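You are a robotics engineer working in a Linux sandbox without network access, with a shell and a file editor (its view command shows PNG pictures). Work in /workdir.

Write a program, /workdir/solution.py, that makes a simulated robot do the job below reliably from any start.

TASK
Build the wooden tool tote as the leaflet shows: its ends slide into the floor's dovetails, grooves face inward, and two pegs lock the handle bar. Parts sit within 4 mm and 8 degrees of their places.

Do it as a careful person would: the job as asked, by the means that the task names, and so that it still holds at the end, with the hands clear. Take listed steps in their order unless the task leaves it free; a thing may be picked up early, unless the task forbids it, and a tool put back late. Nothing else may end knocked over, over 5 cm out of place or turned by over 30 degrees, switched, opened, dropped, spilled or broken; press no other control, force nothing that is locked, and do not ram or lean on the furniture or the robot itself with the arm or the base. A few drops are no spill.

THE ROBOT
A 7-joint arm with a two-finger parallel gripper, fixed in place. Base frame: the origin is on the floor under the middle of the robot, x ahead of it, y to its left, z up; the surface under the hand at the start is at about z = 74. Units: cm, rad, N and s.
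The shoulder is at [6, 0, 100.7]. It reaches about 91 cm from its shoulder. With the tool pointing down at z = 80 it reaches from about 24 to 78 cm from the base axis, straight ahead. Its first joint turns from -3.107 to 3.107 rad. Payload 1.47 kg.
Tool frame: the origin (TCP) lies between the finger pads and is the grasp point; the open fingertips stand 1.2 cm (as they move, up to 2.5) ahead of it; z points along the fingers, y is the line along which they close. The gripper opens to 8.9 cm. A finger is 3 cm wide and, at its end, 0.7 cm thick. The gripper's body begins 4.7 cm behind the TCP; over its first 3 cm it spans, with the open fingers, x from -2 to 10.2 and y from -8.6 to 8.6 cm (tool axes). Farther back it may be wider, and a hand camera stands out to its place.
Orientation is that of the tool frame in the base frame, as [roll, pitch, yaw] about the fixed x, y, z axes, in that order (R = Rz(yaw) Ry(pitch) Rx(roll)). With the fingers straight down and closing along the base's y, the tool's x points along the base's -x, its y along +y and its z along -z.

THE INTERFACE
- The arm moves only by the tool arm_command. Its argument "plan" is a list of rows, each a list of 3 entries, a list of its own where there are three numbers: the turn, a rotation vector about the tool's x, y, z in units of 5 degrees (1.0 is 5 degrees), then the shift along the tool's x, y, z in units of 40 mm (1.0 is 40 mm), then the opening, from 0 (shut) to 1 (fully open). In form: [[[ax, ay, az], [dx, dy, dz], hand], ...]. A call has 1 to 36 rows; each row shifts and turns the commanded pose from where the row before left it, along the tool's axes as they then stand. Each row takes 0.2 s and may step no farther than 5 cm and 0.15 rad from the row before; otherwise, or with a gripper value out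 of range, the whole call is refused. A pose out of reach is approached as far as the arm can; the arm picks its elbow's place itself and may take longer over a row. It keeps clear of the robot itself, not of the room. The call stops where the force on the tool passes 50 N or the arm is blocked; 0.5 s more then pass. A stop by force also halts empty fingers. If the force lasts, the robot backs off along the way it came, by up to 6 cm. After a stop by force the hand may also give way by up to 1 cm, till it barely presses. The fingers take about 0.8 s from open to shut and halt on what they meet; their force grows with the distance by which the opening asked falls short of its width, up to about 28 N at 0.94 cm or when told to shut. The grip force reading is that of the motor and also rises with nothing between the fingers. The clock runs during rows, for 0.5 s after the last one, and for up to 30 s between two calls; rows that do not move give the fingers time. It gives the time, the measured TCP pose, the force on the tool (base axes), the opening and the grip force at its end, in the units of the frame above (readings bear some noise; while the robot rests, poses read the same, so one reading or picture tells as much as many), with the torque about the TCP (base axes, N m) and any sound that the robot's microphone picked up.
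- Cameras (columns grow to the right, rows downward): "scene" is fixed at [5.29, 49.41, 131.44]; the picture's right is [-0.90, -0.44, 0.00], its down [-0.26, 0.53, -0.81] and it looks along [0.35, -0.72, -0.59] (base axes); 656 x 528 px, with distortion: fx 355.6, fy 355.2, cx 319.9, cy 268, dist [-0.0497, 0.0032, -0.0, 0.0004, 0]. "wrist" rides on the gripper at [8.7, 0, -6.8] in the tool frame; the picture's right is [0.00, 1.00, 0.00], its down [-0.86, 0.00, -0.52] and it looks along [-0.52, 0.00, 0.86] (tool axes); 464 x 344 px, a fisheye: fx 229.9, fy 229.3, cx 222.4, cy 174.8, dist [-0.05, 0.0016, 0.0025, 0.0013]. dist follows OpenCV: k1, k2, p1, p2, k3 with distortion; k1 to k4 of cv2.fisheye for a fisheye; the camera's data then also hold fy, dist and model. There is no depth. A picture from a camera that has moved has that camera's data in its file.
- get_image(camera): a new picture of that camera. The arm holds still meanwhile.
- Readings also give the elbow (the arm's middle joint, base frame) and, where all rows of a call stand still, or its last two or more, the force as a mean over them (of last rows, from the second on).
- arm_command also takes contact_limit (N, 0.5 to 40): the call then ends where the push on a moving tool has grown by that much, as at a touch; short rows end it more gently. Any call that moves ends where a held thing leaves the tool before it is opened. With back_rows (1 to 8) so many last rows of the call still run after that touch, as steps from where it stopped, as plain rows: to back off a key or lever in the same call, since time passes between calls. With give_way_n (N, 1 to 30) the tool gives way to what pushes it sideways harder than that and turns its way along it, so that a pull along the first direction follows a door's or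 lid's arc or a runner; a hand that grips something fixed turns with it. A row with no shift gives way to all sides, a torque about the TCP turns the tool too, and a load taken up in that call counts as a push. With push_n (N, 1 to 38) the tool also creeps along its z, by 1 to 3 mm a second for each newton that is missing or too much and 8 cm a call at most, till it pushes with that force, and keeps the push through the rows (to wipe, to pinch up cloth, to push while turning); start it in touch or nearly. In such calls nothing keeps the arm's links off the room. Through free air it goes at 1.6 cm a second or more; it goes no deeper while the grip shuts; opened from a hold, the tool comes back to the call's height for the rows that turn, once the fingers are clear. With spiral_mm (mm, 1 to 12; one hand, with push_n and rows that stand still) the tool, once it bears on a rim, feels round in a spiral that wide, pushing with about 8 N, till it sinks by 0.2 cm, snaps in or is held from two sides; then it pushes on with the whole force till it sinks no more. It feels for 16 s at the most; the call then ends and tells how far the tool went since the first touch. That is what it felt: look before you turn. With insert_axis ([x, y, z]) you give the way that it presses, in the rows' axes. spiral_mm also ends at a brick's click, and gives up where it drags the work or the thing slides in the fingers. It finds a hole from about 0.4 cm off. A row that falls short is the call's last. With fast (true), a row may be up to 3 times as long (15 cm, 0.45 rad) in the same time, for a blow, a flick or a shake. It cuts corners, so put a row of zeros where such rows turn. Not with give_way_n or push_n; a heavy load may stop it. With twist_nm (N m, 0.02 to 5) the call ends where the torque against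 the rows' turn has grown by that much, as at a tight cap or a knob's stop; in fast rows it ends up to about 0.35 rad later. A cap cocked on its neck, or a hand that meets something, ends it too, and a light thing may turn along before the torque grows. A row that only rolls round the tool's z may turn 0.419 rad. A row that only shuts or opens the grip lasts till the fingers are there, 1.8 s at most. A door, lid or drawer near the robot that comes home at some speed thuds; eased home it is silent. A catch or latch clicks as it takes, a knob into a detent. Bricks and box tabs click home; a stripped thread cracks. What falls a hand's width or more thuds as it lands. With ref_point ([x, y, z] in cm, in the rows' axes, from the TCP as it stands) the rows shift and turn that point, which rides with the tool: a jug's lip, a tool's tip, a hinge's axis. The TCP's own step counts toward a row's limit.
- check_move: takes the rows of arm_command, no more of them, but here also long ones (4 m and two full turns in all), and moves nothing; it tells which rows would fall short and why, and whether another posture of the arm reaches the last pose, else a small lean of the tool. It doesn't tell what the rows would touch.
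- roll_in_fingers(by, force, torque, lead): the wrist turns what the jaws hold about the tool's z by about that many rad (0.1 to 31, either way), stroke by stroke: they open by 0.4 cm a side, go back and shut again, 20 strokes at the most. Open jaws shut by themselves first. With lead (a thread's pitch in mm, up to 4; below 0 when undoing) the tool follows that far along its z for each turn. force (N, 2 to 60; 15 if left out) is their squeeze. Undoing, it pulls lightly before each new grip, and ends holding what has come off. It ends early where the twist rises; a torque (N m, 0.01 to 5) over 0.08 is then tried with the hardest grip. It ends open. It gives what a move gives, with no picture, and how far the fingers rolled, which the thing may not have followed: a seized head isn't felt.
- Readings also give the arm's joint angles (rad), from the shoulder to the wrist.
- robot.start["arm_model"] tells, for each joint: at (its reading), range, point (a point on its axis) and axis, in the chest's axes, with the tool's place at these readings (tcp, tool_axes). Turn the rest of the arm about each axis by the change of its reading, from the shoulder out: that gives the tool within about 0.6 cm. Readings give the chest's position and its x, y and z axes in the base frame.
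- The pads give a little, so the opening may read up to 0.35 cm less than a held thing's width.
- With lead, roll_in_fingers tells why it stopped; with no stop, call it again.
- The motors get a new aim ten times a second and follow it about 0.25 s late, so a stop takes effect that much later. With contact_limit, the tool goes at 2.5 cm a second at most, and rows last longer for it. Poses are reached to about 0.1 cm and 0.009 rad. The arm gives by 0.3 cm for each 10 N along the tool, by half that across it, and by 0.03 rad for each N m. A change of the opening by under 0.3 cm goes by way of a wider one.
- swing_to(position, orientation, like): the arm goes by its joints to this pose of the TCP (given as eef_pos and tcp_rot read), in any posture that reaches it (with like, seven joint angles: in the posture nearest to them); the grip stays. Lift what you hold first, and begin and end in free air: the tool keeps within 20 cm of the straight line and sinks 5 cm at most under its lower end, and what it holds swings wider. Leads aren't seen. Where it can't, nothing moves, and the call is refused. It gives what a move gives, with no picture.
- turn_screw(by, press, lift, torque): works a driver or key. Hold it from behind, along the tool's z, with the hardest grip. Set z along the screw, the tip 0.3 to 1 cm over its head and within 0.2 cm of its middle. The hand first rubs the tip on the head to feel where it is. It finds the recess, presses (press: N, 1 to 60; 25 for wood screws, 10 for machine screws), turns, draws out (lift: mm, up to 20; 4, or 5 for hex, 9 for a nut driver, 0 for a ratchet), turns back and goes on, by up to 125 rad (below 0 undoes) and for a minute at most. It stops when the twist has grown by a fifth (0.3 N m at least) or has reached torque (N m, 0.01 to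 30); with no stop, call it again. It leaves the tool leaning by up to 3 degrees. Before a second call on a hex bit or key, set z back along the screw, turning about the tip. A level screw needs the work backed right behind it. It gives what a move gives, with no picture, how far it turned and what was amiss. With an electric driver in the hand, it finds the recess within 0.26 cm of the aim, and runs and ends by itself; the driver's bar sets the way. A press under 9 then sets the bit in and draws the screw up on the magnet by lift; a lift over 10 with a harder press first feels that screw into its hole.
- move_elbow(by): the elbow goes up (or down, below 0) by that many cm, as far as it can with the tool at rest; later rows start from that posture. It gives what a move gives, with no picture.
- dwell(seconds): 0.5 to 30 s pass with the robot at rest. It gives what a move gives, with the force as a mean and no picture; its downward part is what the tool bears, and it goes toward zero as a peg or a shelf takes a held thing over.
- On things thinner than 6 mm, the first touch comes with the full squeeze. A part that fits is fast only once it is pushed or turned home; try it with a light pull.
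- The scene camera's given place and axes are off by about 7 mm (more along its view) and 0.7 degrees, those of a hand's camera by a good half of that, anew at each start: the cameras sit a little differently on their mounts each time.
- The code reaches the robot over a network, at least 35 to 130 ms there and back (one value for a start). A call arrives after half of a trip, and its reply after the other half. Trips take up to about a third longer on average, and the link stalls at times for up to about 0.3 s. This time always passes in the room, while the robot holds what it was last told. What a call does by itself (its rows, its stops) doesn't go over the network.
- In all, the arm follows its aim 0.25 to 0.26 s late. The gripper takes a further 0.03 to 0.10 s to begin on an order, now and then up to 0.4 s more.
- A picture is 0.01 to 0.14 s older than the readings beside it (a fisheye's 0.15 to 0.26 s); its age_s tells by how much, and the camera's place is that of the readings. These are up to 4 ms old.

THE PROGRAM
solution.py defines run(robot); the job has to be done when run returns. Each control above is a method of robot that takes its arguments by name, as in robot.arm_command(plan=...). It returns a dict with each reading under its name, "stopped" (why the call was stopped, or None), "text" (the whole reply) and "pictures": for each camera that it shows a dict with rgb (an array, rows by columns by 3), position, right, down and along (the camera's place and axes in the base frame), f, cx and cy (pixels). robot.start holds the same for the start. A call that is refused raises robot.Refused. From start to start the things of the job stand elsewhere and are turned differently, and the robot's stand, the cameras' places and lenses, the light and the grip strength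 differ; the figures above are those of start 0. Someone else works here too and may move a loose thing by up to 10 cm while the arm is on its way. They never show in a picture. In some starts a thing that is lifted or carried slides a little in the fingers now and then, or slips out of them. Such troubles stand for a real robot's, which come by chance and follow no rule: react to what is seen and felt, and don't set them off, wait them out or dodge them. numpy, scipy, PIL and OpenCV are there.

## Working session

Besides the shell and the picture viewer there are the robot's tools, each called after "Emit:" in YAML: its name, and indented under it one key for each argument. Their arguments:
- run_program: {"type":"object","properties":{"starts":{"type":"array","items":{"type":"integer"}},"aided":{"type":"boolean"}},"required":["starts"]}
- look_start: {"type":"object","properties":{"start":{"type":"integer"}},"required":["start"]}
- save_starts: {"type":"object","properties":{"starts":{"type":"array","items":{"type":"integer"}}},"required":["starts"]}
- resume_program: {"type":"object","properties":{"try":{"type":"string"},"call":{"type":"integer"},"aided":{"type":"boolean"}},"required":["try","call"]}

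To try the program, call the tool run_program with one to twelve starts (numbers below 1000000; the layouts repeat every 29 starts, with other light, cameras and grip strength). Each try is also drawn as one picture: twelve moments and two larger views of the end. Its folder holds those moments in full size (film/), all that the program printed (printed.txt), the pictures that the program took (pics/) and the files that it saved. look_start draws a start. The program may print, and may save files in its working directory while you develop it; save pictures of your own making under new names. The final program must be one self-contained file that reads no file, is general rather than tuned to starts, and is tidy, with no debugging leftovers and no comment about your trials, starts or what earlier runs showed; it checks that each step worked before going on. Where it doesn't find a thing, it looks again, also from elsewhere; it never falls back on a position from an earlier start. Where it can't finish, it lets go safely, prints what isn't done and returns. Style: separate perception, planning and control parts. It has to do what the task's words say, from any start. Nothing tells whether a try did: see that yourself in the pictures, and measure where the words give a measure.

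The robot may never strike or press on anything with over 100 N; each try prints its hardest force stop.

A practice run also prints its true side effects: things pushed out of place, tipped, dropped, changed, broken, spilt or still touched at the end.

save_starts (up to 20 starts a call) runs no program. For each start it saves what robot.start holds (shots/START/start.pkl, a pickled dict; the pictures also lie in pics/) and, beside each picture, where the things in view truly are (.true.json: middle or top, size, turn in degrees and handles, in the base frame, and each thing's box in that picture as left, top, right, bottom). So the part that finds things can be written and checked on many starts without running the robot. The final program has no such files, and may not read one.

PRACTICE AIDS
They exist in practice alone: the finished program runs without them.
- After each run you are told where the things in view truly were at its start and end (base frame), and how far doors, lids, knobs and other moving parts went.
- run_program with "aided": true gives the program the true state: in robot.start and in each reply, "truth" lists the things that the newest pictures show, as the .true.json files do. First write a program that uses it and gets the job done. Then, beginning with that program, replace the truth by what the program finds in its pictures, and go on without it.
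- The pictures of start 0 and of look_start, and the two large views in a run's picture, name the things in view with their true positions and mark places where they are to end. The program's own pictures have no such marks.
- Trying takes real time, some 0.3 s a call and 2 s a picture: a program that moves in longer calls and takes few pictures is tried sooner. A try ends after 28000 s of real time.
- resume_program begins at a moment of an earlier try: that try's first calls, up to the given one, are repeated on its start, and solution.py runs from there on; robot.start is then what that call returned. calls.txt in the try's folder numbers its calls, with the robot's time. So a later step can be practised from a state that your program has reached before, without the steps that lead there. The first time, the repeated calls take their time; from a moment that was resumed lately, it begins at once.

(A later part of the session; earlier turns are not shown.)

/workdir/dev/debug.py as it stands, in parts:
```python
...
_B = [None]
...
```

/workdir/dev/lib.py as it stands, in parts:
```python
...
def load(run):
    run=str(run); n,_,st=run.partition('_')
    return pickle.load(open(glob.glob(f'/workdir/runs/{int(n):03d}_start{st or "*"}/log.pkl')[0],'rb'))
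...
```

```bash
cd /workdir; sed -n 1,280p src/5_job.py
```

```text
# ======================================================================================
# The job
# ======================================================================================

class Lookout:
    """Takes the empty hand about and keeps the world's model true to the pictures."""

    def __init__(self, robot):
        self.arm, self.world = Arm(robot), World()
        self.first_picture = robot.start["pictures"]["scene"]
        self.built = set()
        self.trails = {}

    def on_board(self, T):
        return self.world.kit.T @ T

    def aim(self):
        """The pose that the tool was told to hold, on the board."""
        return inverse(self.world.kit.T) @ self.arm.aim

    def hover(self, goal):
        """Takes the empty hand over everything to a pose given on the board."""
        way = Planner(self.world).overpass(self.aim(), goal, round(self.arm.opening))
        self.arm.move(*[(self.on_board(T), 3.5) for T in way + [goal]])
        self.arm.trim()

    def look(self, *cameras):
        return [self.world.view(self.arm.picture(camera), self.arm.tool, self.arm.opening) for camera in cameras]

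    def look_from(self, spots):
        """Wrist pictures from those of the tool poses that the arm reaches."""
        views = []
        for spot in spots:
            way = Planner(self.world).overpass(self.aim(), spot, round(self.arm.opening))
            if self.arm.reaches([self.on_board(T) for T in way + [spot]]):
                self.hover(spot)
                views += self.look("wrist")
        return views

    def match(self, views, free, reaches=(8, 4, 2, 2)):
        """Matches the board, the tote and the given frames with new pictures."""
        world = self.world
        loose = {world.kit: NUDGED, world.floor: IN_STOPS, **{part: IN_PLAY for part in self.built}, **free}
        if not all(view.fisheye for view in views):
            loose[world.scene_camera] = STEADY
        support = world.fit(views, loose, reaches=reaches, expected={world.floor: pose()})
        world.tool.T = self.arm.tool
        return support

    def inspect(self, part, uncertainty, *cameras):
        """Sees exactly where a part is, from where the hand is."""
        views, expected = self.look("wrist", *cameras), part.T
        share = self.match(views, {part: uncertainty})[part].share
        if max(share, self.world.refit(views, part, part, uncertainty, [expected] + lengthwise(part)).share) < 0.55:
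            self.lose(part)
            raise Trouble("it is not where it should be")

    def lose(self, part, trail=None):
        self.trails[part] = trail or [self.world.place_of(part)]
        self.world.missing.add(part)

    def find_board(self):
        """Places the board roughly; where the pictures do not show it, looks from elsewhere."""
        world, arm = self.world, self.arm
        views = [world.view(self.first_picture, arm.tool, arm.opening)]
        arm.move((at_height(arm.aim, max(arm.aim[2, 3], lookout(0)[2, 3] - 5)), 3))
        for azimuth in (20, -30, 70, None):
            score, world.kit.T = world.guess_kit(views)
            if score > 0.3:
                world.fit(views, {world.kit: (2, 2, 1, 0.001, 0.001, 0.04)}, reaches=(10, 6, 3))
                first = at_height(self.on_board(SURVEY_POSES[0]), arm.aim[2, 3])
                arm.swing(first, ready_joints(first))
                if self.survey():
                    return
            if azimuth is not None:
                arm.swing(lookout(azimuth), ready_joints(lookout(azimuth)))
                views = self.look("wrist", "scene")
        raise Trouble("the board is not to be seen")

    def survey(self):
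        """Goes over the board to place it exactly and learn how the cameras sit; tells whether it is there."""
        world, arm = self.world, self.arm
        free = {world.kit: (2, 2, 1, 0.002, 0.002, 0.04), world.wrist_camera: (0.5, 0.5, 0.5, 0.01, 0.01, 0.01)}
        expected = {world.kit: shift(*world.kit.T[:3, 3]) @ turn("z", heading(world.kit.T)),
                    world.wrist_camera: CAMERA_MOUNT, world.floor: pose()}
        views = []
        for spot in SURVEY_POSES:
            arm.move(*[(self.on_board(spot), 3.5)] * 3)
            views += self.look("wrist")
            support = world.fit(views, free, reaches=(14, 8, 4) if len(views) == 1 else (8, 4), expected=expected)
            if support[world.floor].share < 0.4:
                return False
            arm.prepare_opening(3)
        free.update({part: resting(part.T) for part in world.parts.values()})
        free[world.floor] = IN_STOPS
        for _ in range(2):
            support = world.fit(views, free, reaches=(3, 2), expected=expected)
            world.learn_spread(views)
        scene = self.look("scene")
        for reaches in ((10, 6, 3, 2), (2,)):
            world.fit(scene, {world.scene_camera: (1, 1, 1, 0.015, 0.015, 0.015)}, reaches=reaches)
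            world.learn_spread(scene)
        self.account_for_parts(views, support)
        return True

    def account_for_parts(self, views, support):
        """Searches the views for the parts that are missing or that they deny."""
        world = self.world
        for part in world.parts.values():
            if part not in self.built and support[part].share < 0.6 and support[part].balance < -10:
                self.lose(part)
        for part in world.parts.values():
            if part in world.missing:
                racks = [joint.goal for joint in rack_joints(part.shape, world.room(part))]
                Search(world, part, views, self.trails[part]).run([self.trails[part][-1], seat_of(part, world)] + racks)

    def take_stock(self, wanted):
        """Looks over the board, from ever more places, till the wanted part is accounted for."""
        world, views = self.world, []
        near = self.trails[wanted][-1] if wanted in world.missing else world.place_of(wanted)
        for spots in search_poses(apply(near, wanted.shape.middle)):
            views += self.look_from(spots)
            if not views:
                continue
            loose = {part: resting(world.place_of(part)) for part in world.parts.values()
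                     if part not in self.built and part not in world.missing}
            support = self.match(views, loose)
            if support[world.fittings].share < 0.4:
                world.kit.T = world.guess_kit(views)[1]
                support = self.match(views, {world.kit: (2, 2, 0.1, 0.002, 0.002, 0.04), **loose}, (14, 8, 4, 2))
            self.account_for_parts(views, support)
            if wanted not in world.missing:
                return
        raise Trouble("it is not to be found")


class Builder(Lookout):
    """Moves the parts into their joints, checks each and tries again where a step fails."""
    ROUNDS = 10

    def __init__(self, robot):
        super().__init__(robot)
        self.held = None

    # ---- holding

    def grip(self):
        """The tool's pose in the held part's frame."""
        return inverse(self.world.grip.T @ self.held.T)

    def held_pose(self):
        return inverse(self.world.kit.T) @ self.arm.tool @ inverse(self.grip())

    def tool_for(self, T):
        """The tool's pose that puts the held part at a pose given on the board."""
        return self.on_board(T) @ self.grip()

    def feel_to(self, T, step, force):
        return self.arm.attempt((self.tool_for(T), step), contact_limit=force)

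    def ease_home(self, T, way):
        """Takes the held part the last bit to a pose, and makes up for what the arm lags along a direction."""
        self.feel_to(T, 0.05, 8)
        for _ in range(3):
            short = (T[:3, 3] - self.held_pose()[:3, 3]) @ way
            if 0.04 < abs(short) < 0.4:
                self.arm.attempt((self.on_board(shift(*(short * way)) @ self.aim()), 0.05), contact_limit=6)

    def check_hold(self, suspicious=False):
        """Sees how the tote stands and whether the held part has slid in the fingers; returns the views."""
        world, views = self.world, self.look("wrist", "scene")
        self.match(views, {world.grip: HELD_FAST}, (4, 3, 2))
        world.refit(views, world.grip, self.held, SLID, slid(world.grip, self.arm.tool), 0 if suspicious else 0.06)
        self.arm.trim()
        return views

    def approach(self, part, move, opening):
        """Takes the hand to the start of a move and sees that the part is still there."""
        part.T = part.T @ move.naming
        planned = self.world.place_of(part)
        self.arm.prepare_opening(opening)
        self.hover(shift(*move.run_up) @ planned @ move.grip)
        self.inspect(part, resting(planned))
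        if gap(planned, self.world.place_of(part)) > 1.5:
            raise Trouble("it has been moved")

    def push(self, part, move):
        """Sets the shut fingertips behind a part, pushes it along and sees where it has got to."""
        world, arm = self.world, self.arm
        self.approach(part, move, 0)
        arm.attempt((self.on_board(world.place_of(part) @ move.grip), 0.3), contact_limit=3)
        arm.attempt((at_height(self.on_board(move.joint.goal @ move.grip), arm.aim[2, 3]), 0.3), contact_limit=6)
        arm.back_off()
        arm.move(*[(shift(z=3) @ arm.aim, 0.6)] * 2)
        self.lose(part, [world.place_of(part), move.joint.goal])
        self.take_stock(part)

    def pick(self, part, move):
        world, arm = self.world, self.arm
        self.approach(part, move, move.width + FINGER_PLAY)
        outside, near, goal = (self.on_board(shift(*back) @ world.place_of(part) @ move.grip)
                               for back in (move.run_up, 0.4 * unit(move.run_up), (0, 0, 0)))
        arm.attempt((outside, 1), (near, 0.5), (goal, 0.1), contact_limit=5)
        if gap(arm.tool, goal) > 0.5 or not arm.grip(move.width):
            arm.set_opening(move.width + FINGER_PLAY)
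            arm.move((outside, 0.8))
            raise Trouble("the fingers did not get hold of it")
        off = to_vector(inverse(arm.tool) @ goal) * (1, 0, 1, 0, 1, 0)
        world.grip.T, part.T, part.parent = from_vector(off), inverse(move.grip), world.grip
        world.tool.T, self.held = arm.tool, part

    def carry(self, planner, joint):
        """Lifts the held part clear and takes it to the start of a joint. After a touch it looks and goes higher."""
        arm = self.arm
        for sag in SAG + np.arange(3):
            load = planner.load(self.grip(), round(arm.opening, 1), sag)
            top = planner.clear_above(self.aim(), load)
            way = [self.on_board(T) for T in [top] + planner.route(top, joint.start @ self.grip(), load)]
            if (arm.attempt((shift(z=0.4) @ arm.aim, 0.2), (way[0], 0.5), contact_limit=8)
                    and arm.attempt(*[(T, 1) for T in way], contact_limit=4)):
                arm.attempt(*arm.easing(self.tool_for(joint.start), step=0.4), contact_limit=4)
                return
            arm.back_off()
            self.check_hold(suspicious=True)
        raise Trouble("it catches on something")

    def let_go(self):
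        """Opens the fingers a little and takes them off the part."""
        world, arm, part = self.world, self.arm, self.held
        grip, width = self.grip(), round(arm.opening, 1)
        part.T, part.parent, self.held = self.held_pose(), world.kit, None
        run_up = Planner(world, part).run_up(part.T, grip, width)
        away = self.on_board(shift(*(-5 * DOWN if run_up is None else run_up)) @ self.aim())
        arm.prepare_opening(width + FINGER_PLAY)
        arm.move((arm.aim, 1), *[(away, 1.2)] * 3)
        arm.trim()

    def put_away(self):
        """Frees the hand after a step has failed."""
        world, arm, part = self.world, self.arm, self.held
        if arm.opening < 0.3:
            self.lose(part, [inverse(world.kit.T) @ T @ inverse(self.grip()) for T in arm.trail])
            part.T, part.parent, self.held = self.trails[part][-1], world.kit, None
            return
        planner = Planner(world, part)
        joints = [joint for joint in rack_joints(part.shape, planner.room)
                  if planner.hand_fits(joint.poses_from(joint.depth) @ self.grip(), round(arm.opening, 1)).all()]
        try:
            if not joints:
                raise Trouble("no rack can take it")
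            joint = min(joints, key=lambda joint: gap(self.tool_for(joint.goal), arm.aim))
            self.carry(planner, joint)
            self.slide(joint)
        except Trouble:
            if arm.opening < 0.3:
                raise
            arm.attempt((shift(z=-apply(self.held_pose(), part.shape.corners)[:, 2].min()) @ arm.aim, 0.4), contact_limit=3)
        self.let_go()
        self.lose(part)

    # ---- joining

    def slide(self, joint, short=0.0, force=4.0):
        """Slides the held part along a joint till it is so far short of the goal, feeling round where it catches."""
        arm, least_left, stalls = self.arm, np.inf, 0
        marks = [mark for rim in joint.rims for mark in ((rim + 0.3, 0.4), (rim - 0.5, 0.07))] + [(short + 0.3, 0.3)]
        while stalls < 3:
            left = joint.left(self.held_pose())
            legs = [(self.tool_for(joint.short_by(distance)), step) for distance, step in marks if short < distance < left]
            if arm.attempt(*legs, (self.tool_for(joint.short_by(short)), 0.08), contact_limit=force):
                return
            left = joint.left(self.held_pose())
            if abs(left - short) < 0.25:
                return
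            stalls, least_left = (0 if left < least_left - 0.5 else stalls + 1), min(left, least_left)
            if any(abs(left - rim) < 0.7 for rim in joint.rims):
                arm.feel_round(self.world.kit.T[:3, :3] @ joint.way, 3, 0.3)
            else:
```

```bash
cd /workdir; sed -n 281,540p src/5_job.py; cat dev/debug.py dev/mk.sh dev/lg.sh
```

```text
                self.feel_to(shift(z=0.05 * (-1) ** stalls) @ joint.short_by(left + 0.3 * np.sign(left - short)), 0.1, 10)
                force += 2
        raise Trouble("it does not go in")

    def fit_end(self, part):
        self.check_hold()
        joint = joint_of(part, self.world)
        left = joint.left(self.held_pose())
        self.arm.attempt(*self.arm.easing(self.tool_for(joint.short_by(left)), step=0.5), contact_limit=4)
        if left > 1:
            self.slide(joint, 0.4, 5)
            self.match(self.look("wrist"), {self.world.grip: (0.1, 0.03, 0.05, 0.002, 0.005, 0.002)})
            self.arm.trim()
        self.ease_home(joint_of(part, self.world).goal, joint.way)

    def fit_from_above(self, part):
        joint = joint_of(part, self.world)
        for rim, short in zip(joint.rims, [rim + 0.8 for rim in joint.rims[1:]] + [0]):
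            if joint.left(self.held_pose()) > rim:
                self.check_hold()
                joint = joint_of(part, self.world)
                self.arm.attempt(*self.arm.easing(self.tool_for(joint.short_by(rim + 0.7)), step=0.4), contact_limit=4)
            if joint.left(self.held_pose()) > short:
                self.slide(joint, short)

    def wiggle(self, joint, start, end, rows, sway, heave):
        """Moves the bar along and sways it, so that an end that it has tilted can fall back upright."""
        k = np.arange(1, rows + 1)
        fade = np.minimum((rows - k) / 8, 1)
        path = np.c_[np.interp(k, (0, rows - 8), (start, end)), sway * fade * np.sin(k * np.pi / 4),
                     heave * fade * np.sin(k * np.pi / 14)]
        legs = [(self.tool_for(joint.goal @ shift(*p)), 1) for p in path]
        return self.arm.attempt(*legs, contact_limit=7) or self.feel_to(joint.short_by(end), 0.1, 6)

    def ends_upright(self, suspicious=False):
        """Whether both ends' windows stand over their slots."""
        views = self.check_hold(suspicious)
        return all(self.world.lean_of(self.world.parts[name], views) < 0.35 for name in ENDS)

    def enter_window(self, part, halfway):
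        """Works the bar's tip into the next window. A miss hardly pushes back, but it tilts the ends."""
        for misses, sway in enumerate((0.25, 0.35, 0.45)):
            joint = joint_of(part, self.world, halfway)
            rim = joint.rims[-1]
            self.arm.move(*self.arm.easing(self.tool_for(joint.short_by(rim + 0.8)), step=0.5), contact_limit=6)
            self.ends_upright(suspicious=misses > 0)
            joint = joint_of(part, self.world, halfway)
            self.feel_to(joint.short_by(rim - 0.1), 0.1, 4)
            if self.wiggle(joint, rim - 0.1, rim - 1.0, 36, sway, sway / 2) and self.ends_upright():
                return
        raise Trouble("it does not go into the window")

    def fit_bar(self, part, halfway):
        joint = joint_of(part, self.world, halfway)
        if joint.left(self.held_pose()) > joint.rims[-1] - 0.5:
            self.enter_window(part, halfway)
            joint = joint_of(part, self.world, halfway)
        left = joint.left(self.held_pose())
        if left > 4:
            self.arm.move((self.tool_for(joint.short_by(1)), 0.5), contact_limit=6)
            left = 1
        if not (self.wiggle(joint, left, 0, 72 if left > 1.5 else 24, 0.15, 0.05) and self.ends_upright()):
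            raise Trouble("it drags the ends along")
        self.ease_home(shift(z=-0.08) @ joint_of(part, self.world, halfway).goal, joint.way)

    def press_peg(self, part):
        """Presses a peg down with the fingertips, which also tells whether it is home."""
        arm, home = self.arm, self.on_board(press_pose(seat_of(part, self.world)))
        above = shift(z=3) @ home
        arm.prepare_opening(0)
        arm.move(*[(above, 1)] * 4)
        for force in (8, 18):
            arm.attempt((shift(z=-0.7) @ home, 0.15), contact_limit=force)
            proud = arm.tool[2, 3] - home[2, 3]
            if proud < 0.35:
                break
        arm.prepare_opening(3)
        arm.move(*[(above, 1)] * 3)
        print("** proud", round(proud, 2))
        if proud < -0.45:
            self.lose(part)
            raise Trouble("it is not in its hole")
        return proud if proud > 0.35 else 0.0

    # ---- deciding

    def first_in_reach(self, planner, moves, straight):
        for move in itertools.islice(moves, 25):
            way = planner.outline(move, self.aim(), straight)
            if way and self.arm.reaches([self.on_board(T) for T in way]):
                return move
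        return None

    def choose(self, planner, joints, exact_only, entered=False):
        """The easiest move into one of the joints that the arm reaches, or None."""
        return self.first_in_reach(planner, planner.moves(joints, exact_only, entered), entered)

    def choose_rack(self, planner):
        """The easiest move into another rack, if need be with the part on end; or None."""
        shape = planner.part.shape
        for on_end in (False, True):
            racks = [rack for rack in rack_joints(shape, planner.room, on_end) if rack.left_for(shape, planner.place) is None]
            move = self.choose(planner, racks, False)
            if move:
                return move
        return None

    def choose_detour(self, planner):
        """A move that lays the part down where it can be gripped for a rack; or None."""
        for joint in lying_joints(planner.part.shape, planner.room):
            move = self.choose(planner, [joint], False)
            if move and self.choose_rack(planner.supposing(joint.goal)):
                return move
        return None

    def plan(self, part, joint=None, entered=False):
        """A planner and its move: into the joint if a grip allows it, or else to a place for a better grip.

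        Where the hand has no room, the leaflet is taken to stand a little farther back.
        """
        for leeway in (0, 1, 2, 3):
            planner = Planner(self.world, part, leeway)
            move = joint and self.choose(planner, [joint], True, entered)
            if not move and not entered:
                move = self.choose_rack(planner) or self.choose_detour(planner)
            if move:
                return planner, move
        move = self.first_in_reach(planner, planner.pushes(), True)
        if not move:
            raise Trouble(f"there is no way to grip the {part.name}")
        return planner, move

    def stow(self, part, planner, move):
        """Brings a part to a place out of the way, where it can be gripped better."""
        if not move.width:
            return self.push(part, move)
        self.pick(part, move)
        self.carry(planner, move.joint)
        self.check_hold()
        if move.joint.rims:
            self.slide(move.joint)
        else:
            self.feel_to(move.joint.goal, 0.15, 3)
        self.let_go()
        part.T = settled(at_height(part.T, move.joint.goal[2, 3]), part.shape)
        self.inspect(part, resting(part.T))

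    def join(self, part, halfway, retreat, entered):
        """Fits the held part and lets it go. If that fails, draws it back."""
        try:
            if part.shape is BAR:
                self.fit_bar(part, halfway)
            elif part.shape is END:
                self.fit_end(part)
            else:
                self.fit_from_above(part)
        except Slipped:
            raise
        except Trouble:
            if not self.arm.attempt(*[(self.tool_for(T), 0.3) for T in retreat], contact_limit=12) or entered:
                self.let_go()
            raise
        self.let_go()
        proud = self.press_peg(part) if part.shape is PEG else 0.0
        seat = shift(z=proud) @ seat_of(part, self.world)
        part.T = at_height(part.T, seat[2, 3]) if part.shape in (END, BAR) else seat
        self.inspect(part, SEATED, "scene")

    def advance(self, part):
        """Makes the next move that brings a part nearer to its seat."""
        world = self.world
        left = joint_of(part, world).left_for(part.shape, world.place_of(part))
        entered = left is not None
        halfway = part.shape is BAR and not (entered and left < SLOT_X + 1.5)
        joint = joint_of(part, world, halfway)
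        for other in world.parts.values():
            if other not in (part, *self.built, *world.missing) and not entered and blocks(other, part, joint, world):
                return self.stow(other, *self.plan(other))
        planner, move = self.plan(part, joint, entered)
        if move.joint is not joint:
            return self.stow(part, planner, move)
        self.pick(part, move)
        if not entered:
            self.carry(planner, joint)
        self.join(part, halfway, [self.held_pose()] if entered else [joint.mouth, joint.start], entered)

    def is_home(self, part, slack):
        """Whether a part sits in its seat; one that slides in sideways may be so far short of it or beyond."""
        off, angle = misfit(part, seat_of(part, self.world), self.world)
        way = joint_of(part, self.world).way
        along = abs(off @ way) < slack if part.shape in (END, BAR) else off[2] < 0.25
        return part not in self.world.missing and along and np.linalg.norm(np.cross(off, way)) < 0.45 and angle < 4

    def install(self, part):
        unsure = part in self.world.missing
        self.built.discard(part)
        for attempt in range(self.ROUNDS):
            try:
                if self.held:
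                    self.put_away()
                if unsure:
                    self.take_stock(part)
                    unsure = False
                if not self.is_home(part, 0.15 + 0.03 * attempt):
                    self.advance(part)
                if self.is_home(part, 0.15 + 0.03 * attempt):
                    part.attach(self.world.floor)
                    self.built.add(part)
                    return
            except Trouble as trouble:
                print(f"Trouble with the {part.name}: {trouble}.")
                unsure = True
        raise Trouble(f"the {part.name} is not in its place")

    def review(self):
        """Looks the tote over and returns the parts that are not in their places."""
        world = self.world
        views = self.look_from(REVIEW_POSES)
        support = self.match(views, {part: SEATED for part in self.built})
        faults = []
        for name, part in world.parts.items():
            off, angle = misfit(part, world.floor.T @ SEATS[name], world)
            print("** review", name, np.round(off, 2), round(angle, 1), np.round(support[part], 2))
            if part not in self.built or support[part].share < 0.4 or np.linalg.norm(off) > 0.4 or angle > 8:
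                faults.append(name)
        return faults

    def free_hand(self):
        """Lets go safely of whatever is held, and rises."""
        for _ in range(2):
            if self.held:
                with contextlib.suppress(Trouble):
                    self.put_away()
        self.arm.attempt((at_height(self.arm.aim, max(self.arm.aim[2, 3], TABLE_Z + 26)), 2))

    def build(self):
        """Returns the names of the parts that are not in their places at the end."""
        try:
            self.find_board()
            for name in STEPS:
                self.install(self.world.parts[name])
            return self.review()
        except Trouble as trouble:
            print(f"Giving up: {trouble}.")
            self.free_hand()
            return [name for name, part in self.world.parts.items() if part not in self.built]


def run(robot):
    faults = Builder(robot).build()
    print(f"Not done: {', '.join(faults)}." if faults else "The tote is built.")


# ---- development logging
import pickle, time, traceback, sys
np.set_printoptions(linewidth=200, suppress=True, precision=3)
LOG = []
def _fmt(v): return '[' + ' '.join('%6.2f' % x for x in v[:3]) + ' |' + ' '.join('%4.0f' % (x*1000) for x in v[3:]) + ']'
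def _state(w):
    fr = dict(kit=w.kit, grip=w.grip, wc=w.wrist_camera, floor=w.floor, **w.parts)
    if w.scene_camera: fr['sc'] = w.scene_camera
    names = {id(f): k for k, f in fr.items()}; names[id(w.tool)] = 'tool'
    return dict(fr={k: (f.T.copy(), names.get(id(f.parent)), getattr(f, 'spread', 0)) for k, f in fr.items()}, missing=[m.name for m in w.missing])
_B = [None]
KNOWN = ('t', 'eef_pos', 'tcp_rot', 'ft_force', 'moment', 'width', 'finger_force', 'joint angles', 'stopped', 'text', 'pictures', 'elbow', 'chest position', 'chest axes', "joints allow a turn about the tool's z of")
class _Robot:
    def __init__(s, r): s._r = r; s.start = r.start; s.Refused = r.Refused; s.n = 0
    def __getattr__(s, k):
        f = getattr(s._r, k)
        def g(**kw):
            s.n += 1
            r = f(**kw); b = _B[0]
            if k in ('arm_command', 'swing_to'):
                K = inverse(b.world.kit.T); fo = K[:3, :3] @ np.array(r['ft_force']); mo = K[:3, :3] @ np.array(r['moment'])
                fs = sys._getframe(1); names = []
                while fs and len(names) < 3:
                    if fs.f_code.co_name not in ('_send', 'attempt', 'move', '<genexpr>', 'g', 'h'): names.append(fs.f_code.co_name)
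                    fs = fs.f_back
                o = {a: (np.round(v, 2).tolist() if not isinstance(v, bool) else v) for a, v in kw.items() if a not in ('plan', 'like', 'position', 'orientation')}
                A = b.arm.aim
                for row in kw.get('plan', []): A = A @ from_vector(np.r_[np.array(row[1]) * 4, np.array(row[0]) * np.radians(5)])
                Tm = pose(r['eef_pos'], Rotation.from_euler('xyz', r['tcp_rot']).as_matrix())
                e = np.r_[K[:3, :3] @ (Tm[:3, 3] - A[:3, 3]), K[:3, :3] @ to_vector(Tm @ inverse(A))[3:]]
                st = (r['stopped'] or '').replace('the force on the tool changed by as much as was asked', 'TOUCH').split(';')[0]
                extra = {a: r[a] for a in r if a not in KNOWN and a != 'mean force' and not a.startswith('stopped in')}
                print('%3d %5.1f %-22s n%-2d at %s e%s F %s M %s w %.2f %s %s %s' % (s.n, r['t'], '<'.join(names[:2]), len(kw.get('plan', [])), np.round(apply(K, r['eef_pos']), 2), _fmt(e), np.round(fo, 1), np.round(mo, 2), r['width'], ' '.join('%s=%s' % (a[:2], v) for a, v in o.items()), st, extra or ''), '')
            return r
        return g
_view = World.view
def _v(self, picture, tool, opening):
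    v = _view(self, picture, tool, opening); v.id = len(LOG)
    LOG.append(dict(kind='view', pic=picture, tool=tool, opening=opening, call=getattr(_B[0].arm.robot, 'n', 0))); return v
World.view = _v
_fit = World.fit
def _f(self, views, free, *a, **kw):
    before = _state(self); T0 = {f: f.T for f in free}
    s = _fit(self, views, free, *a, **kw)
    if sys._getframe(1).f_code.co_name in QUIET: return s
    LOG.append(dict(kind='fit', views=[v.id for v in views], before=before, after=_state(self)))
    b = _B[0]; self.tool.T = views[0].tool
    out = ['      fit#%d %s kit%s' % (len(LOG)-1, sys._getframe(2).f_code.co_name, _fmt(to_vector(inverse(T0.get(self.kit, self.kit.T)) @ self.kit.T)))]
    if self.grip in free: out.append('grip' + _fmt(to_vector(self.grip.T)))
    for p in self.parts.values():
        if (p is b.held) or (p in free and len(views) < 3 and max(free[p]) > 0.07):
            P = inverse(self.floor.world()) @ p.world(); S = SEATS[p.name]
            if gap(P, RACKS[p.name][1]) < gap(P, S): S = RACKS[p.name][1]
            out.append('%s %s s%.2f' % (p.name, _fmt(np.r_[P[:3, 3] - S[:3, 3], to_vector(P @ inverse(S))[3:]]), s[p].share) + ' b%.0f' % s[p].balance)
    print(*out, 'floor s%.2f fit s%.2f' % (s[self.floor].share, s[self.fittings].share), *['LOW %s %.2f %.0f' % (p.name, *s[p]) for p in self.parts.values() if s[p].share < 0.6 and s[p].balance < -5])
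    return s
QUIET = ('_tried', 'refit')
World.fit = _f
_run = run
_init = Builder.__init__
def _i(self, robot): _B[0] = self; _init(self, robot)
Builder.__init__ = _i
def run(robot):
    import builtins; out = open('out.txt', 'w'); real = sys.stdout; sys.stdout = out
    t0 = time.process_time()
    try: _run(_Robot(robot))
    except Exception: traceback.print_exc(file=sys.stdout)
    w = _B[0].world
    print('kit', w.kit.T[:3, 3], heading(w.kit.T), 'mount', _fmt(to_vector(inverse(CAMERA_MOUNT) @ w.wrist_camera.T)), 'spread', w.wrist_camera.spread, w.scene_camera.spread, 'cpu', time.process_time() - t0)
    sys.stdout = real; out.close(); print(''.join(l[:130] + '\n' for l in open('out.txt').read().split('\n') if l.startswith(('Trouble', 'Giving', 'Not done', 'The tote', '** search')) or 'Error' in l))
    pickle.dump(LOG, open('log.pkl', 'wb'))

_srun = Search.run
def _s(self, likely):
    t = time.process_time(); before = _state(self.world); ok = _srun(self, likely); p = self.part
    LOG.append(dict(kind='fit', views=[v.id for v in self.views], before=before, after=_state(self.world), trail=self.trail, likely=likely, part=p.name))
    sup = _fit(self.world, self.views, {self.world.grip: HELD_FAST}, [p], (2,))[p]
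    print('** search#%d' % (len(LOG) - 1), p.name, ok, 'mid', apply(p.T, p.shape.middle), 'up', p.T[2, :3], 'head %.0f s%.2f b%.0f  %.0fs' % (heading(p.T), *sup, time.process_time() - t))
    return ok
Search.run = _s
_choose = Builder.choose
def _c(self, planner, joints, exact_only, entered=False):
    t = time.process_time(); n = self.arm.robot.n; m = _choose(self, planner, joints, exact_only, entered)
    def d(T): c = planner.coordinates(T); return '(%.1f %.1f %.1f f%.0f t%.0f,%.0f)' % (*c[:3], *np.degrees(c[3:]))
    if m or exact_only: print('** choose', planner.part.name, 'exact' if exact_only else 'stow', 'entered' if entered else '', m and 'w%.1f %s -> %s' % (m.width, d(planner.place @ m.naming @ m.grip), d(m.joint.goal @ m.grip)), 'checks %d %.1fs' % (self.arm.robot.n - n, time.process_time() - t))
    return m
Builder.choose = _c

_refit = World.refit
def _r(self, views, frame, part, uncertainty, offsets, gain=0.0):
    T = frame.T; t = time.process_time(); s = _refit(self, views, frame, part, uncertainty, offsets, gain)
    if frame.T is not T: print('      ** refit', part.name, _fmt(to_vector(inverse(T) @ frame.T)), 's%.2f b%.0f %.1fs' % (*s, time.process_time() - t))
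    return s
World.refit = _r
#!/bin/bash
cd /workdir
if [ "$1" = final ]; then cat src/[0-9]*.py > solution.py; else cat src/[0-9]*.py dev/debug.py $@ > solution.py; fi
python3 -m pyflakes solution.py 2>/dev/null; python3 -c "import ast;ast.parse(open('solution.py').read())"
#!/bin/bash
grep -E "^ *[0-9]+ +[0-9.]+ .* n[0-9]|fit#|^--|^Trouble|Error|\*\*|went since" /workdir/runs/$1/out.txt | sed -E 's/ +/ /g; s/\[ /[/g; s/ \]/]/g' | grep -v "stow None" | cut -c1-${2:-260}
```

```bash
cd /workdir; dev/lg.sh 023_start26 230 | sed -n '/choose third divider/,/choose handle bar/p' | head -60
```

```text
** choose third divider exact w0.8 (-33.5 -10.2 5.7 f90 t0,-30) -> (-5.4 -3.1 7.6 f91 t-0,-30) checks 1 0.8s
142 399.4 hover<approach n21 at [-33.56 -10.23 10.66] e[-0.03 -0.04 -0.04 | -3 3 0] F [0.1 0.1 0.1] M [-0.01 -0.03 0.01] w 2.08 
 fit#86 inspect kit[-0.01 -0.00 0.02 | -0 0 -1] third divider [-0.04 -0.02 -0.00 | 0 0 -4] s0.83 b38 floor s0.90 fit s0.97
144 403.3 pick<advance n15 at [-33.44 -10.13 5.89] e[0.09 0.07 0.19 | -3 2 3] F [-0.6 -0.1 0.1] M [0.02 0.02 0.01] w 2.08 co=5 
145 404.5 set_opening<grip n1 at [-33.43 -10.13 5.8] e[0.10 0.07 0.10 | -3 2 1] F [-0.4 0.1 0.3] M [0.03 -0.01 -0.03] w 0.81 
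146 407.9 carry<advance n11 at [-33.46 -10. 9.75] e[0.07 0.19 0.05 | -3 3 2] F [-0.1 -0.3 -0.6] M [-0.01 0. -0.01] w 0.81 co=8 
147 421.2 carry<advance n36 at [-16. -6.84 19.16] e[-0.00 0.16 0.33 | -3 2 1] F [-1. 0.7 0.8] M [-0.05 0.01 -0.02] w 0.81 co=4 
148 432.0 carry<advance n29 at [-5.42 -3.14 15.69] e[-0.01 -0.09 0.09 | 0 2 3] F [0.1 0.6 -0.3] M [-0.04 -0.01 0.] w 0.81 co=4 
149 434.6 carry<advance n10 at [-5.43 -2.99 14.28] e[-0.02 0.06 0.18 | 0 2 3] F [0.1 0.5 -0.6] M [-0.04 -0.01 0.01] w 0.81 co=4 
 fit#89 check_hold kit[-0.00 -0.00 -0.01 | -0 -0 -1] grip[-0.10 0.01 0.06 | -0 3 0] third divider [0.02 0.13 6.69 | 0 1 14] s0.82 b34 floor s0.93 fit s0.95
 ** refit third divider [-0.28 -0.00 0.52 | -0 79 0] s0.91 b53 1.5s
152 440.3 fit_from_above<join n15 at [-5.47 -3.12 14.58] e[-0.08 -0.08 0.00 | 0 2 1] F [-0.3 0. -0.6] M [-0. -0.01 -0.04] w 0.81 co=4 
153 444.3 slide<fit_from_above n35 at [-5.43 -3.12 13.08] e[-0.04 -0.08 4.80 | -1 1 1] F [0.9 0.7 0.2] M [-0.03 -0.03 -0.02] w 0.81 co=4.0 stopped in row 17: TOUCH 
154 445.8 feel_to<slide n4 at [-5.35 -3.08 13.45] e[0.04 -0.04 0.02 | 1 1 1] F [0.4 0.8 -0.1] M [-0. 0. -0.01] w 0.81 co=10 
155 447.4 slide<fit_from_above n22 at [-5.4 -3.04 13.03] e[-0.01 -0.00 4.75 | 1 1 1] F [0.4 0.7 -0.6] M [-0.03 0. -0.01] w 0.81 co=6.0 stopped in row 5: TOUCH 
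156 448.7 feel_to<slide n3 at [-5.32 -3.11 13.24] e[0.07 -0.07 -0.04 | 1 1 1] F [0.5 -0.9 -0.1] M [0. 0.01 0.03] w 0.81 co=10 
157 450.2 slide<fit_from_above n20 at [-5.51 -3.03 12.96] e[-0.12 0.01 4.68 | 1 1 1] F [-0.4 -0.3 -0.5] M [0.01 0.05 0.] w 0.81 co=8.0 stopped in row 5: TOUCH 
158 451.6 feel_to<slide n4 at [-5.39 -3.05 13.31] e[-0.00 -0.01 -0.00 | 1 1 1] F [0.5 -0.6 -0.2] M [0.02 -0.01 -0.] w 0.81 co=10 
159 453.5 slide<fit_from_above n20 at [-5.4 -2.78 12.59] e[-0.01 0.26 4.31 | 7 1 1] F [-0.5 -0.3 -1.4] M [-0.03 -0.02 0.02] w 0.81 co=10.0 stopped in row 7: TOUCH 
160 454.8 feel_to<slide n3 at [-5.31 -2.72 12.83] e[0.08 0.32 -0.03 | 7 1 1] F [0.6 -0.2 -0.2] M [-0.02 0. -0.01] w 0.81 co=10 
161 457.0 join<advance n8 at [-5.37 -2.75 14.68] e[0.04 0.27 0.00 | 7 1 3] F [1.9 0.3 -0.1] M [0.01 -0.02 0.02] w 0.81 co=12 
Trouble with the third divider: it does not go in.
162 459.1 carry<put_away n6 at [-5.41 -2.8 16.37] e[0.00 0.22 -0.06 | 7 1 1] F [0. 0.1 0.4] M [-0. 0. -0.01] w 0.81 co=8 
163 472.1 carry<put_away n36 at [-17.98 6.64 13.36] e[-0.12 0.08 0.03 | 8 2 -1] F [1.1 -1.2 -1.1] M [0.01 -0.05 -0.] w 0.81 co=4 
164 476.2 carry<put_away n11 at [-22.54 5.53 10.46] e[-0.03 0.08 0.13 | 7 2 2] F [0.1 0. -0.4] M [0.02 0. -0.01] w 0.81 co=4 
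165 478.8 carry<put_away n10 at [-22.46 5.62 9.17] e[0.05 0.17 0.09 | 7 2 2] F [0.1 -0.2 -0.7] M [-0.03 -0.02 -0.02] w 0.81 co=4 
166 483.1 slide<put_away n22 at [-22.46 5.67 7.18] e[0.05 0.22 0.70 | 10 -0 -1] F [0.4 -1. 0.8] M [0.03 0.05 0.] w 0.81 co=4.0 stopped in row 18: TOUCH 
167 484.5 feel_to<slide n4 at [-22.57 5.69 7.58] e[-0.06 0.24 0.02 | 8 -0 1] F [1. 0.2 0.2] M [-0. -0.03 -0.02] w 0.81 co=10 
168 486.1 slide<put_away n7 at [-22.56 5.74 7.15] e[-0.05 0.29 0.67 | 13 2 -2] F [0.1 0.1 -0.4] M [0.15 -0.02 -0.05] w 0.81 co=6.0 stopped in row 5: TOUCH 
169 487.3 feel_to<slide n3 at [-22.47 5.77 7.42] e[0.04 0.32 -0.02 | 8 2 -0] F [-0.2 0.2 -0.7] M [-0.03 -0.01 -0.02] w 0.81 co=10 
170 488.8 slide<put_away n7 at [-22.52 5.68 7.1] e[-0.01 0.23 0.62 | 11 -0 -3] F [0.5 -0.1 1.] M [0.09 -0.02 -0.05] w 0.81 co=8.0 stopped in row 5: TOUCH 
171 490.2 feel_to<slide n4 at [-22.5 5.61 7.44] e[0.01 0.16 -0.05 | 11 -0 -3] F [0.4 0.3 0.4] M [-0.04 0.04 -0.01] w 0.81 co=10 
172 492.3 slide<put_away n7 at [-22.51 5.62 7.03] e[-0.00 0.17 0.55 | 18 2 -2] F [0.1 -0.1 0.2] M [0.02 -0.03 0.05] w 0.81 co=10.0 stopped in row 7: TOUCH 
173 493.7 feel_to<slide n4 at [-22.46 5.6 7.28] e[0.05 0.15 -0.06 | 6 2 -1] F [-0.1 -0.2 0.1] M [-0.02 0.02 0.] w 0.81 co=10 
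174 494.8 put_away<install n3 at [-22.54 5.66 7.1] e[-0.03 0.21 0.65 | 6 -0 -2] F [0. -0.6 0.8] M [0.02 -0.04 -0.02] w 0.81 co=3 stopped in row 2: TOUCH 
175 497.0 let_go<put_away n7 at [-22.47 5.64 11.17] e[0.03 0.19 0.07 | 8 -0 -1] F [-0.3 -0.4 0.5] M [0.01 -0. 0.01] w 2.09 
177 500.7 hover<look_from n15 at [-11.78 4.15 23.06] e[-0.25 0.15 0.06 | 3 3 2] F [0.4 0.3 -0.] M [0. -0.01 0.01] w 2.09 
180 503.8 hover<look_from n11 at [-22.45 -0.96 22.91] e[0.08 0.04 -0.09 | 1 5 1] F [-0.2 0.8 -0.1] M [-0. -0.03 -0.] w 2.09 
183 506.8 hover<look_from n11 at [-33.38 4.04 22.89] e[0.15 0.04 -0.11 | -3 -4 -1] F [-0.5 -0.1 0.3] M [0.02 0.01 0.03] w 2.09 
 fit#93 take_stock kit[0.02 0.01 0.02 | 0 0 1] floor s0.91 fit s0.94
** search#94 third divider True mid [-22.513 7.745 2.835] up [0. -0. -1.] head 180 s0.97 b134 9s
** choose third divider exact w0.8 (-22.5 4.6 5.7 f90 t0,-30) -> (-5.4 -3.2 7.6 f91 t-0,-30) checks 1 0.7s
186 522.6 hover<approach n15 at [-22.57 4.6 10.71] e[-0.03 0.00 0.02 | -1 2 -2] F [-0.2 -0.3 -0.4] M [-0.03 0.03 0.03] w 2.09 
 fit#96 inspect kit[-0.00 -0.02 0.02 | 0 0 -0] third divider [10.97 14.77 -0.00 | -0 0 -7] s0.92 b57 floor s0.91 fit s0.94
188 526.5 pick<advance n15 at [-22.49 4.46 5.7] e[0.05 -0.11 0.00 | -1 -0 -3] F [0. -0. 0.5] M [0.01 -0.02 -0.] w 2.09 co=5 
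189 527.7 set_opening<grip n1 at [-22.49 4.45 5.7] e[0.05 -0.12 0.00 | -1 -0 -3] F [1. 0.2 0.5] M [-0.02 0.01 -0.01] w 0.80 
190 531.0 carry<advance n11 at [-22.35 4.57 9.56] e[0.19 0.01 -0.14 | -1 -0 -3] F [0.1 -0.1 -0.9] M [0.02 0.01 -0.01] w 0.80 co=8 
191 543.8 carry<advance n36 at [-7.78 5.98 15.4] e[-0.01 -0.08 -0.10 | -1 -0 -6] F [-0.2 0.4 0.2] M [-0. -0.01 -0.] w 0.80 co=4 
192 548.5 carry<advance n11 at [-5.41 -3.36 15.29] e[-0.01 -0.07 -0.21 | 0 -0 -2] F [0.5 0.5 0.1] M [0.04 0.03 -0.02] w 0.80 co=4 
193 551.3 carry<advance n11 at [-5.41 -3.44 14.04] e[-0.02 -0.15 0.04 | 0 -0 -2] F [-0.9 -0.7 -0.4] M [-0.02 -0.01 -0.01] w 0.80 co=4 
 fit#99 check_hold kit[-0.02 0.00 -0.04 | -0 -0 -1] grip[0.10 0.01 0.06 | -0 1 0] third divider [0.08 -0.16 6.58 | -1 -1 14] s0.79 b29 floor s0.94 fit s0.95
 ** refit third divider [0.21 -0.00 0.05 | -0 -109 0] s0.91 b58 1.5s
196 557.5 fit_from_above<join n17 at [-5.28 -3.65 13.85] e[0.12 -0.15 0.05 | -5 -2 1] F [-0.5 0.1 -0.9] M [-0. -0.02 -0.02] w 0.80 co=4 
197 561.5 slide<fit_from_above n34 at [-5.3 -3.61 12.21] e[0.09 -0.10 4.71 | 4 0 2] F [0.1 -0.3 1.1] M [0.12 0.01 -0.01] w 0.80 co=4.0 stopped in row 17: TOUCH 
198 562.9 feel_to<slide n4 at [-5.31 -3.74 12.53] e[0.08 -0.23 -0.04 | 4 0 2] F [0.2 0.6 0.4] M [0.05 -0.03 -0.02] w 0.80 co=10 
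199 564.7 slide<fit_from_above n20 at [-5.23 -3.82 11.63] e[0.16 -0.31 4.13 | 6 0 2] F [-0.5 0.4 0.2] M [0. -0.02 0.03] w 0.80 co=6.0 stopped in row 6: TOUCH 
200 566.1 feel_to<slide n4 at [-5.27 -3.81 12.07] e[0.12 -0.30 0.07 | 8 0 2] F [-0.3 0.5 0.8] M [-0. 0.03 -0.01] w 0.80 co=10 
201 568.5 slide<fit_from_above n19 at [-5.22 -3.67 10.6] e[0.17 -0.16 3.10 | 8 2 1] F [-1. 1. 1.3] M [0.05 0.01 0.03] w 0.80 co=8.0 stopped in row 9: TOUCH 
202 569.9 feel_to<slide n4 at [-5.3 -3.69 10.94] e[0.09 -0.18 -0.04 | 3 -5 2] F [-0.5 -0.3 -0.3] M [0. -0.01 0.02] w 0.80 co=10 
203 572.2 slide<fit_from_above n15 at [-5.32 -3.6 9.57] e[0.08 -0.10 2.07 | 15 -1 1] F [-1.6 1.3 -0.4] M [0.04 0.06 -0.02] w 0.80 co=10.0 stopped in row 9: TOUCH 
```

```bash
cd /workdir; ls runs/*/log.pkl; ls runs/023_start26; grep -h "refit" runs/023_*/out.txt | sed -E 's/ +/ /g' | head -60
```

```text
runs/009_start0/log.pkl
runs/012_start1/log.pkl
runs/012_start2/log.pkl
runs/012_start4/log.pkl
runs/013_start0/log.pkl
runs/013_start3/log.pkl
runs/014_start6/log.pkl
runs/014_start7/log.pkl
runs/015_start6/log.pkl
runs/016_start8/log.pkl
runs/016_start9/log.pkl
calls.txt
film.png
out.txt
printed.txt
solution.py
 ** refit first divider [ -0.03 0.01 0.00 | 0 0 -5] s0.97 b94 0.1s
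 ** refit third divider [ -0.01 -0.02 0.00 | -0 -0 0] s0.97 b66 0.0s
 ** refit second peg [ 0.00 0.08 -0.00 | -0 -1 -1] s0.76 b14 0.0s
 ** refit first side [ -0.15 0.02 0.52 | -0 67 -2] s0.95 b119 1.8s
 ** refit first side [ 0.00 -0.00 0.00 | -0 -0 -0] s0.95 b135 1.6s
 ** refit first divider [ 0.19 0.01 -0.03 | -0 -93 0] s0.95 b90 1.4s
 ** refit second divider [ 0.01 0.13 -0.00 | -1 -0 2] s0.88 b75 0.0s
 ** refit third divider [ 0.04 -0.02 0.00 | -0 -1 3] s0.79 b51 0.1s
 ** refit second divider [ 0.00 0.12 -0.00 | -1 -1 -1] s0.96 b81 0.1s
 ** refit first end [ -0.00 0.01 -0.00 | -0 -0 -1] s0.95 b74 0.0s
 ** refit first end [ 0.00 0.00 0.00 | 0 -0 0] s0.94 b109 0.1s
 ** refit third divider [ -0.28 -0.00 0.52 | -0 79 0] s0.91 b53 1.5s
 ** refit third divider [ 0.21 -0.00 0.05 | -0 -109 0] s0.91 b58 1.5s
 ** refit third divider [ 0.24 -0.00 0.04 | -0 -107 0] s0.91 b56 1.7s
 ** refit third divider [ -0.54 -0.02 1.67 | 0 47 -0] s0.95 b58 1.6s
 ** refit second end [ 0.17 0.00 -0.13 | 1 6 -0] s0.97 b142 3.1s
 ** refit handle bar [ 0.00 -0.00 -0.00 | -0 -0 0] s0.95 b120 0.8s
 ** refit first side [ -0.09 0.00 0.42 | -0 61 1] s0.97 b107 2.0s
 ** refit second divider [ 0.01 0.01 0.91 | -0 -8 0] s0.92 b66 1.7s
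 ** refit first end [ 0.01 0.00 -0.00 | 0 -25 -0] s0.90 b32 0.7s
 ** refit handle bar [ 0.07 -0.00 -0.00 | 0 0 -0] s0.95 b102 0.7s
 ** refit third divider [ -0.63 -0.02 1.52 | 0 111 -0] s0.95 b63 1.5s
 ** refit third divider [ -0.46 -0.02 1.37 | 0 103 -0] s0.95 b64 1.5s
 ** refit third divider [ -0.00 0.00 -0.00 | -0 -0 0] s0.91 b57 0.0s
 ** refit handle bar [ 0.11 0.00 0.00 | 0 1 0] s0.95 b165 1.6s
 ** refit handle bar [ 0.00 0.00 -0.00 | 0 -1 0] s0.90 b106 1.8s
```

```bash
cd /workdir; ls shots | head; ls shots/1 shots/1/pics 2>/dev/null; python3 - <<'E'
import json,glob
f=glob.glob('shots/*/pics/*scene.true.json')+glob.glob('shots/*/*scene.true.json')
print(f[:2])
d=json.load(open(f[0]))
print(json.dumps(d)[:2500])
E
cat dev/show.py; cat dev/t_holds2.py; cat dev/lib.py | head -60; df -h /workdir | tail -1
```

```text
0
1
10
11
12
13
14
15
16
17
shots/1:
pics
start.pkl

shots/1/pics:
000_scene.json
000_scene.png
000_scene.true.json
000_wrist.json
000_wrist.png
000_wrist.true.json
['shots/3/pics/000_scene.true.json', 'shots/23/pics/000_scene.true.json']
{"time_s": 0.0, "things": [{"name": "tote end", "centre": [37.5, 30.0, 82.4], "size": [1.2, 13.8, 14.5], "yaw": -90.0, "tilt": 0, "foot_top_z": [75.2, 89.7], "box": [227, 277, 301, 327]}, {"name": "tote side", "centre": [32.0, -17.0, 78.8], "size": [22.9, 1.0, 7.2], "yaw": -90.0, "tilt": 0, "foot_top_z": [75.2, 82.4], "box": [334, 121, 357, 195]}, {"name": "oak peg", "centre": [50.5, -15.0, 78.1], "size": [1.2, 2.4, 5.0], "yaw": -90.0, "tilt": 0, "foot_top_z": [75.6, 80.6], "box": [271, 144, 281, 157]}, {"name": "tote end", "centre": [37.5, 36.8, 82.4], "size": [1.2, 13.8, 14.5], "yaw": 90.0, "tilt": 0, "foot_top_z": [75.2, 89.7], "box": [211, 316, 291, 362]}, {"name": "tote side", "centre": [38.2, -17.0, 78.8], "size":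 [22.9, 1.0, 7.2], "yaw": 90.0, "tilt": 0, "foot_top_z": [75.2, 82.4], "box": [309, 118, 335, 191]}, {"name": "oak peg", "centre": [50.5, -21.0, 78.1], "size": [1.2, 2.4, 5.0], "yaw": -90.0, "tilt": 0, "foot_top_z": [75.6, 80.6], "box": [279, 131, 289, 144]}, {"name": "tote divider", "centre": [37.5, 43.5, 78.0], "size": [0.8, 10.9, 5.7], "yaw": -90.0, "tilt": 0, "foot_top_z": [75.2, 80.9], "box": [204, 369, 272, 397]}, {"name": "tote divider", "centre": [53.0, 32.5, 78.0], "size": [0.8, 10.9, 5.7], "yaw": -90.0, "tilt": 0, "foot_top_z": [75.2, 80.9], "box": [155, 290, 217, 318]}, {"name": "tote divider", "centre": [53.0, 40.0, 78.0], "size": [0.8, 10.9, 5.7], "yaw": -90.0, "tilt": 0, "foot_top_z": [75.2, 80.9], "box": [134, 326, 201, 355]}, {"name": "oak handle bar", "centre": [56.3, 10.0, 77.4], "size": [30.6, 2.0, 2.0], "yaw": -90.0, "tilt": 0, "foot_top_z": [76.4, 78.4], "box": [185, 173, 248, 274]}, {"name": "tote floor", "centre": [44.5, 10.0, 76.1], "size": [28.0, 10.0, 1.8], "yaw": -90.0, "tilt": 0, "foot_top_z": [75.2, 77.0], "box": [223, 184, 305, 284]}, {"name": "tote board", "centre": [44.5, 10.0, 75.8], "size": [78.0, 30.0, 3.6], "yaw": -90.0, "tilt": 0, "foot_top_z": [74.0, 77.6], "box": [121, 128, 360, 433]}, {"name": "tote leaflet", "centre": [74.5, 6.2, 87.3], "size": [42.0, 19.3, 26.5], "yaw": -93.0, "tilt": 0, "foot_top_z": [74.0, 100.5], "box": [-3, 105, 235, 278]}]}
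from lib import *
import sys
L=load(sys.argv[1]); mode=sys.argv[2]; ims=[]
for i in map(int,sys.argv[3].split(',')):
    w,V=at_fit(L,i)
    for v in V[-2:]:
        if ('w' in mode and v.fisheye) or ('s' in mode and not v.fisheye):
            b=[w.board] if 'r' in mode else None
            sc=1.3 if 'm' in mode else 2
            if v.fisheye: ims.append(overlay(w,v,sc,b,label=str(i),hand='h' in mode))
            else:
                w.tool.T=v.tool; c=v.project(v.tool[:3,3][None]+(0,0,-3))[0]; x0=int(np.clip(c[0]-116,0,656-232)); y0=int(np.clip(c[1]-86,0,528-172))
                ims.append(overlay(w,v,2*sc,b,label=str(i),hand='h' in mode,crop=(x0,x0+232,y0,y0+172)))
grid(ims,3 if 'm' in mode else 2)
import os; os.environ['OMP_NUM_THREADS']=os.environ['OPENBLAS_NUM_THREADS']='1'
import lib
from lib import *
import sys, multiprocessing as mp
def one(a):
    r,i=a.split('#'); L=load(r); i=int(i); out=''
    for me in (.07,.09,.11):
        lib.MODEL_ERROR=me
        w,V=at_fit(L,i,'before'); p=[p for p in w.parts.values() if p.parent is w.grip][0]; T0=w.grip.T
        built=[q for q in w.parts.values() if q.parent is w.floor]
        s=w.fit(V,{w.kit:NUDGED,w.floor:IN_STOPS,**{q:IN_PLAY for q in built},w.grip:HELD_FAST,w.scene_camera:STEADY},reaches=(4,3,2),expected={w.floor:pose()})[p]
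        s2=w.refit(V,w.grip,p,SLID,slid(w.grip,V[0].tool),0)
        out+=' | %.2f/%3.0f>%.2f/%3.0f %5.2f %5.2f %4.0f'%(*s,*s2,*to_vector(inverse(T0)@w.grip.T)[[0,2,4]]*(1,1,1000))
    return '%-10s %-9s'%(a,p.name[:9])+out
if __name__=='__main__':
    with mp.Pool(2) as pool:
        for o in pool.imap(one,sys.argv[1:]): print(o,flush=True)
import glob,pickle,time,json
exec(''.join(open(f).read() for f in sorted(glob.glob('/workdir/src/[0-9]*.py'))))
from geo import sheet
np.set_printoptions(linewidth=200,suppress=True,precision=3)
def tool_of(d): return pose(d['eef_pos'],Rotation.from_euler('xyz',d['tcp_rot']).as_matrix())
def overlay(w,view,sc=2,bodies=None,label='',hand=False,crop=None):
    im=cv2.resize(view.rgb[...,::-1].astype(np.uint8),None,fx=sc,fy=sc,interpolation=cv2.INTER_CUBIC)
    for e in w.edges(view,bodies or w.bodies(),2):
        good=e.found&(abs(e.misses())<1)
        for p,g in zip(e.uv,good):
            cv2.circle(im,tuple(int(round(c)) for c in (p+.5)*sc-.5),1 if sc>1.6 else 0,(0,255,0) if g else (0,0,255),-1)
    if hand:
        s=view.hand
        for p in view.project(apply(view.tool,s.points)): cv2.circle(im,tuple(int(round(c)) for c in (p+.5)*sc-.5),0,(255,255,0),-1)
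    if crop: im=im[int(crop[2]*sc):int(crop[3]*sc),int(crop[0]*sc):int(crop[1]*sc)].copy()
    cv2.putText(im,label,(10,25),0,.7,(255,0,255),2)
    return im
def truth_kit(s):
    for t in json.load(open(f'/workdir/shots/{s}/pics/000_scene.true.json'))['things']:
        if t['name']=='tote end' and t['yaw']<0:
            T=shift(*t['centre'][:2],75.2)@turn('z',t['yaw']); return T@shift(20,7)
def restore(w,st):
    fr=dict(kit=w.kit,grip=w.grip,wc=w.wrist_camera,floor=w.floor,tool=w.tool,**w.parts)
    if 'sc' in st['fr']:
        w.scene_camera=w.scene_camera or Camera(pose()); fr['sc']=w.scene_camera
    for k,(T,p,sp) in st['fr'].items():
        fr[k].T=T.copy(); fr[k].parent=fr.get(p)
        if k in('wc','sc'): fr[k].spread=sp
    w.missing={w.parts[m] for m in st['missing']}
def load(run):
    run=str(run); n,_,st=run.partition('_')
    return pickle.load(open(glob.glob(f'/workdir/runs/{int(n):03d}_start{st or "*"}/log.pkl')[0],'rb'))
def at_fit(L,i,when='after'):
    w=World(); restore(w,L[i][when])
    return w,[w.view(L[j]['pic'],L[j]['tool'],L[j]['opening']) for j in L[i]['views']]
def grid(ims,n,out='/workdir/dev/sheet.png'):
    H=max(i.shape[0] for i in ims); W=max(i.shape[1] for i in ims)
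    ims=[cv2.copyMakeBorder(i,0,H-i.shape[0],0,W-i.shape[1],0) for i in ims]
    while len(ims)%n: ims.append(0*ims[0])
    cv2.imwrite(out,np.vstack([np.hstack(ims[k:k+n]) for k in range(0,len(ims),n)]))
/dev/vda        252G  1.8G   80G   3% /
```

```bash
cd /workdir; python3 - <<'E'
s=open('dev/debug.py').read()
s=s.replace("r = f(**kw); b = _B[0]\n","r = f(**kw); b = _B[0]\n            if k == 'get_image': s.truth = r.get('truth')\n")
s=s.replace("call=getattr(_B[0].arm.robot, 'n', 0)))","call=getattr(_B[0].arm.robot, 'n', 0), truth=_B[0].arm.robot.__dict__.get('truth')))")
s=s.replace("KNOWN = ('t',","KNOWN = ('truth', 't',")
open('dev/debug.py','w').write(s)
E
dev/mk.sh
```

```text
(no output)
```

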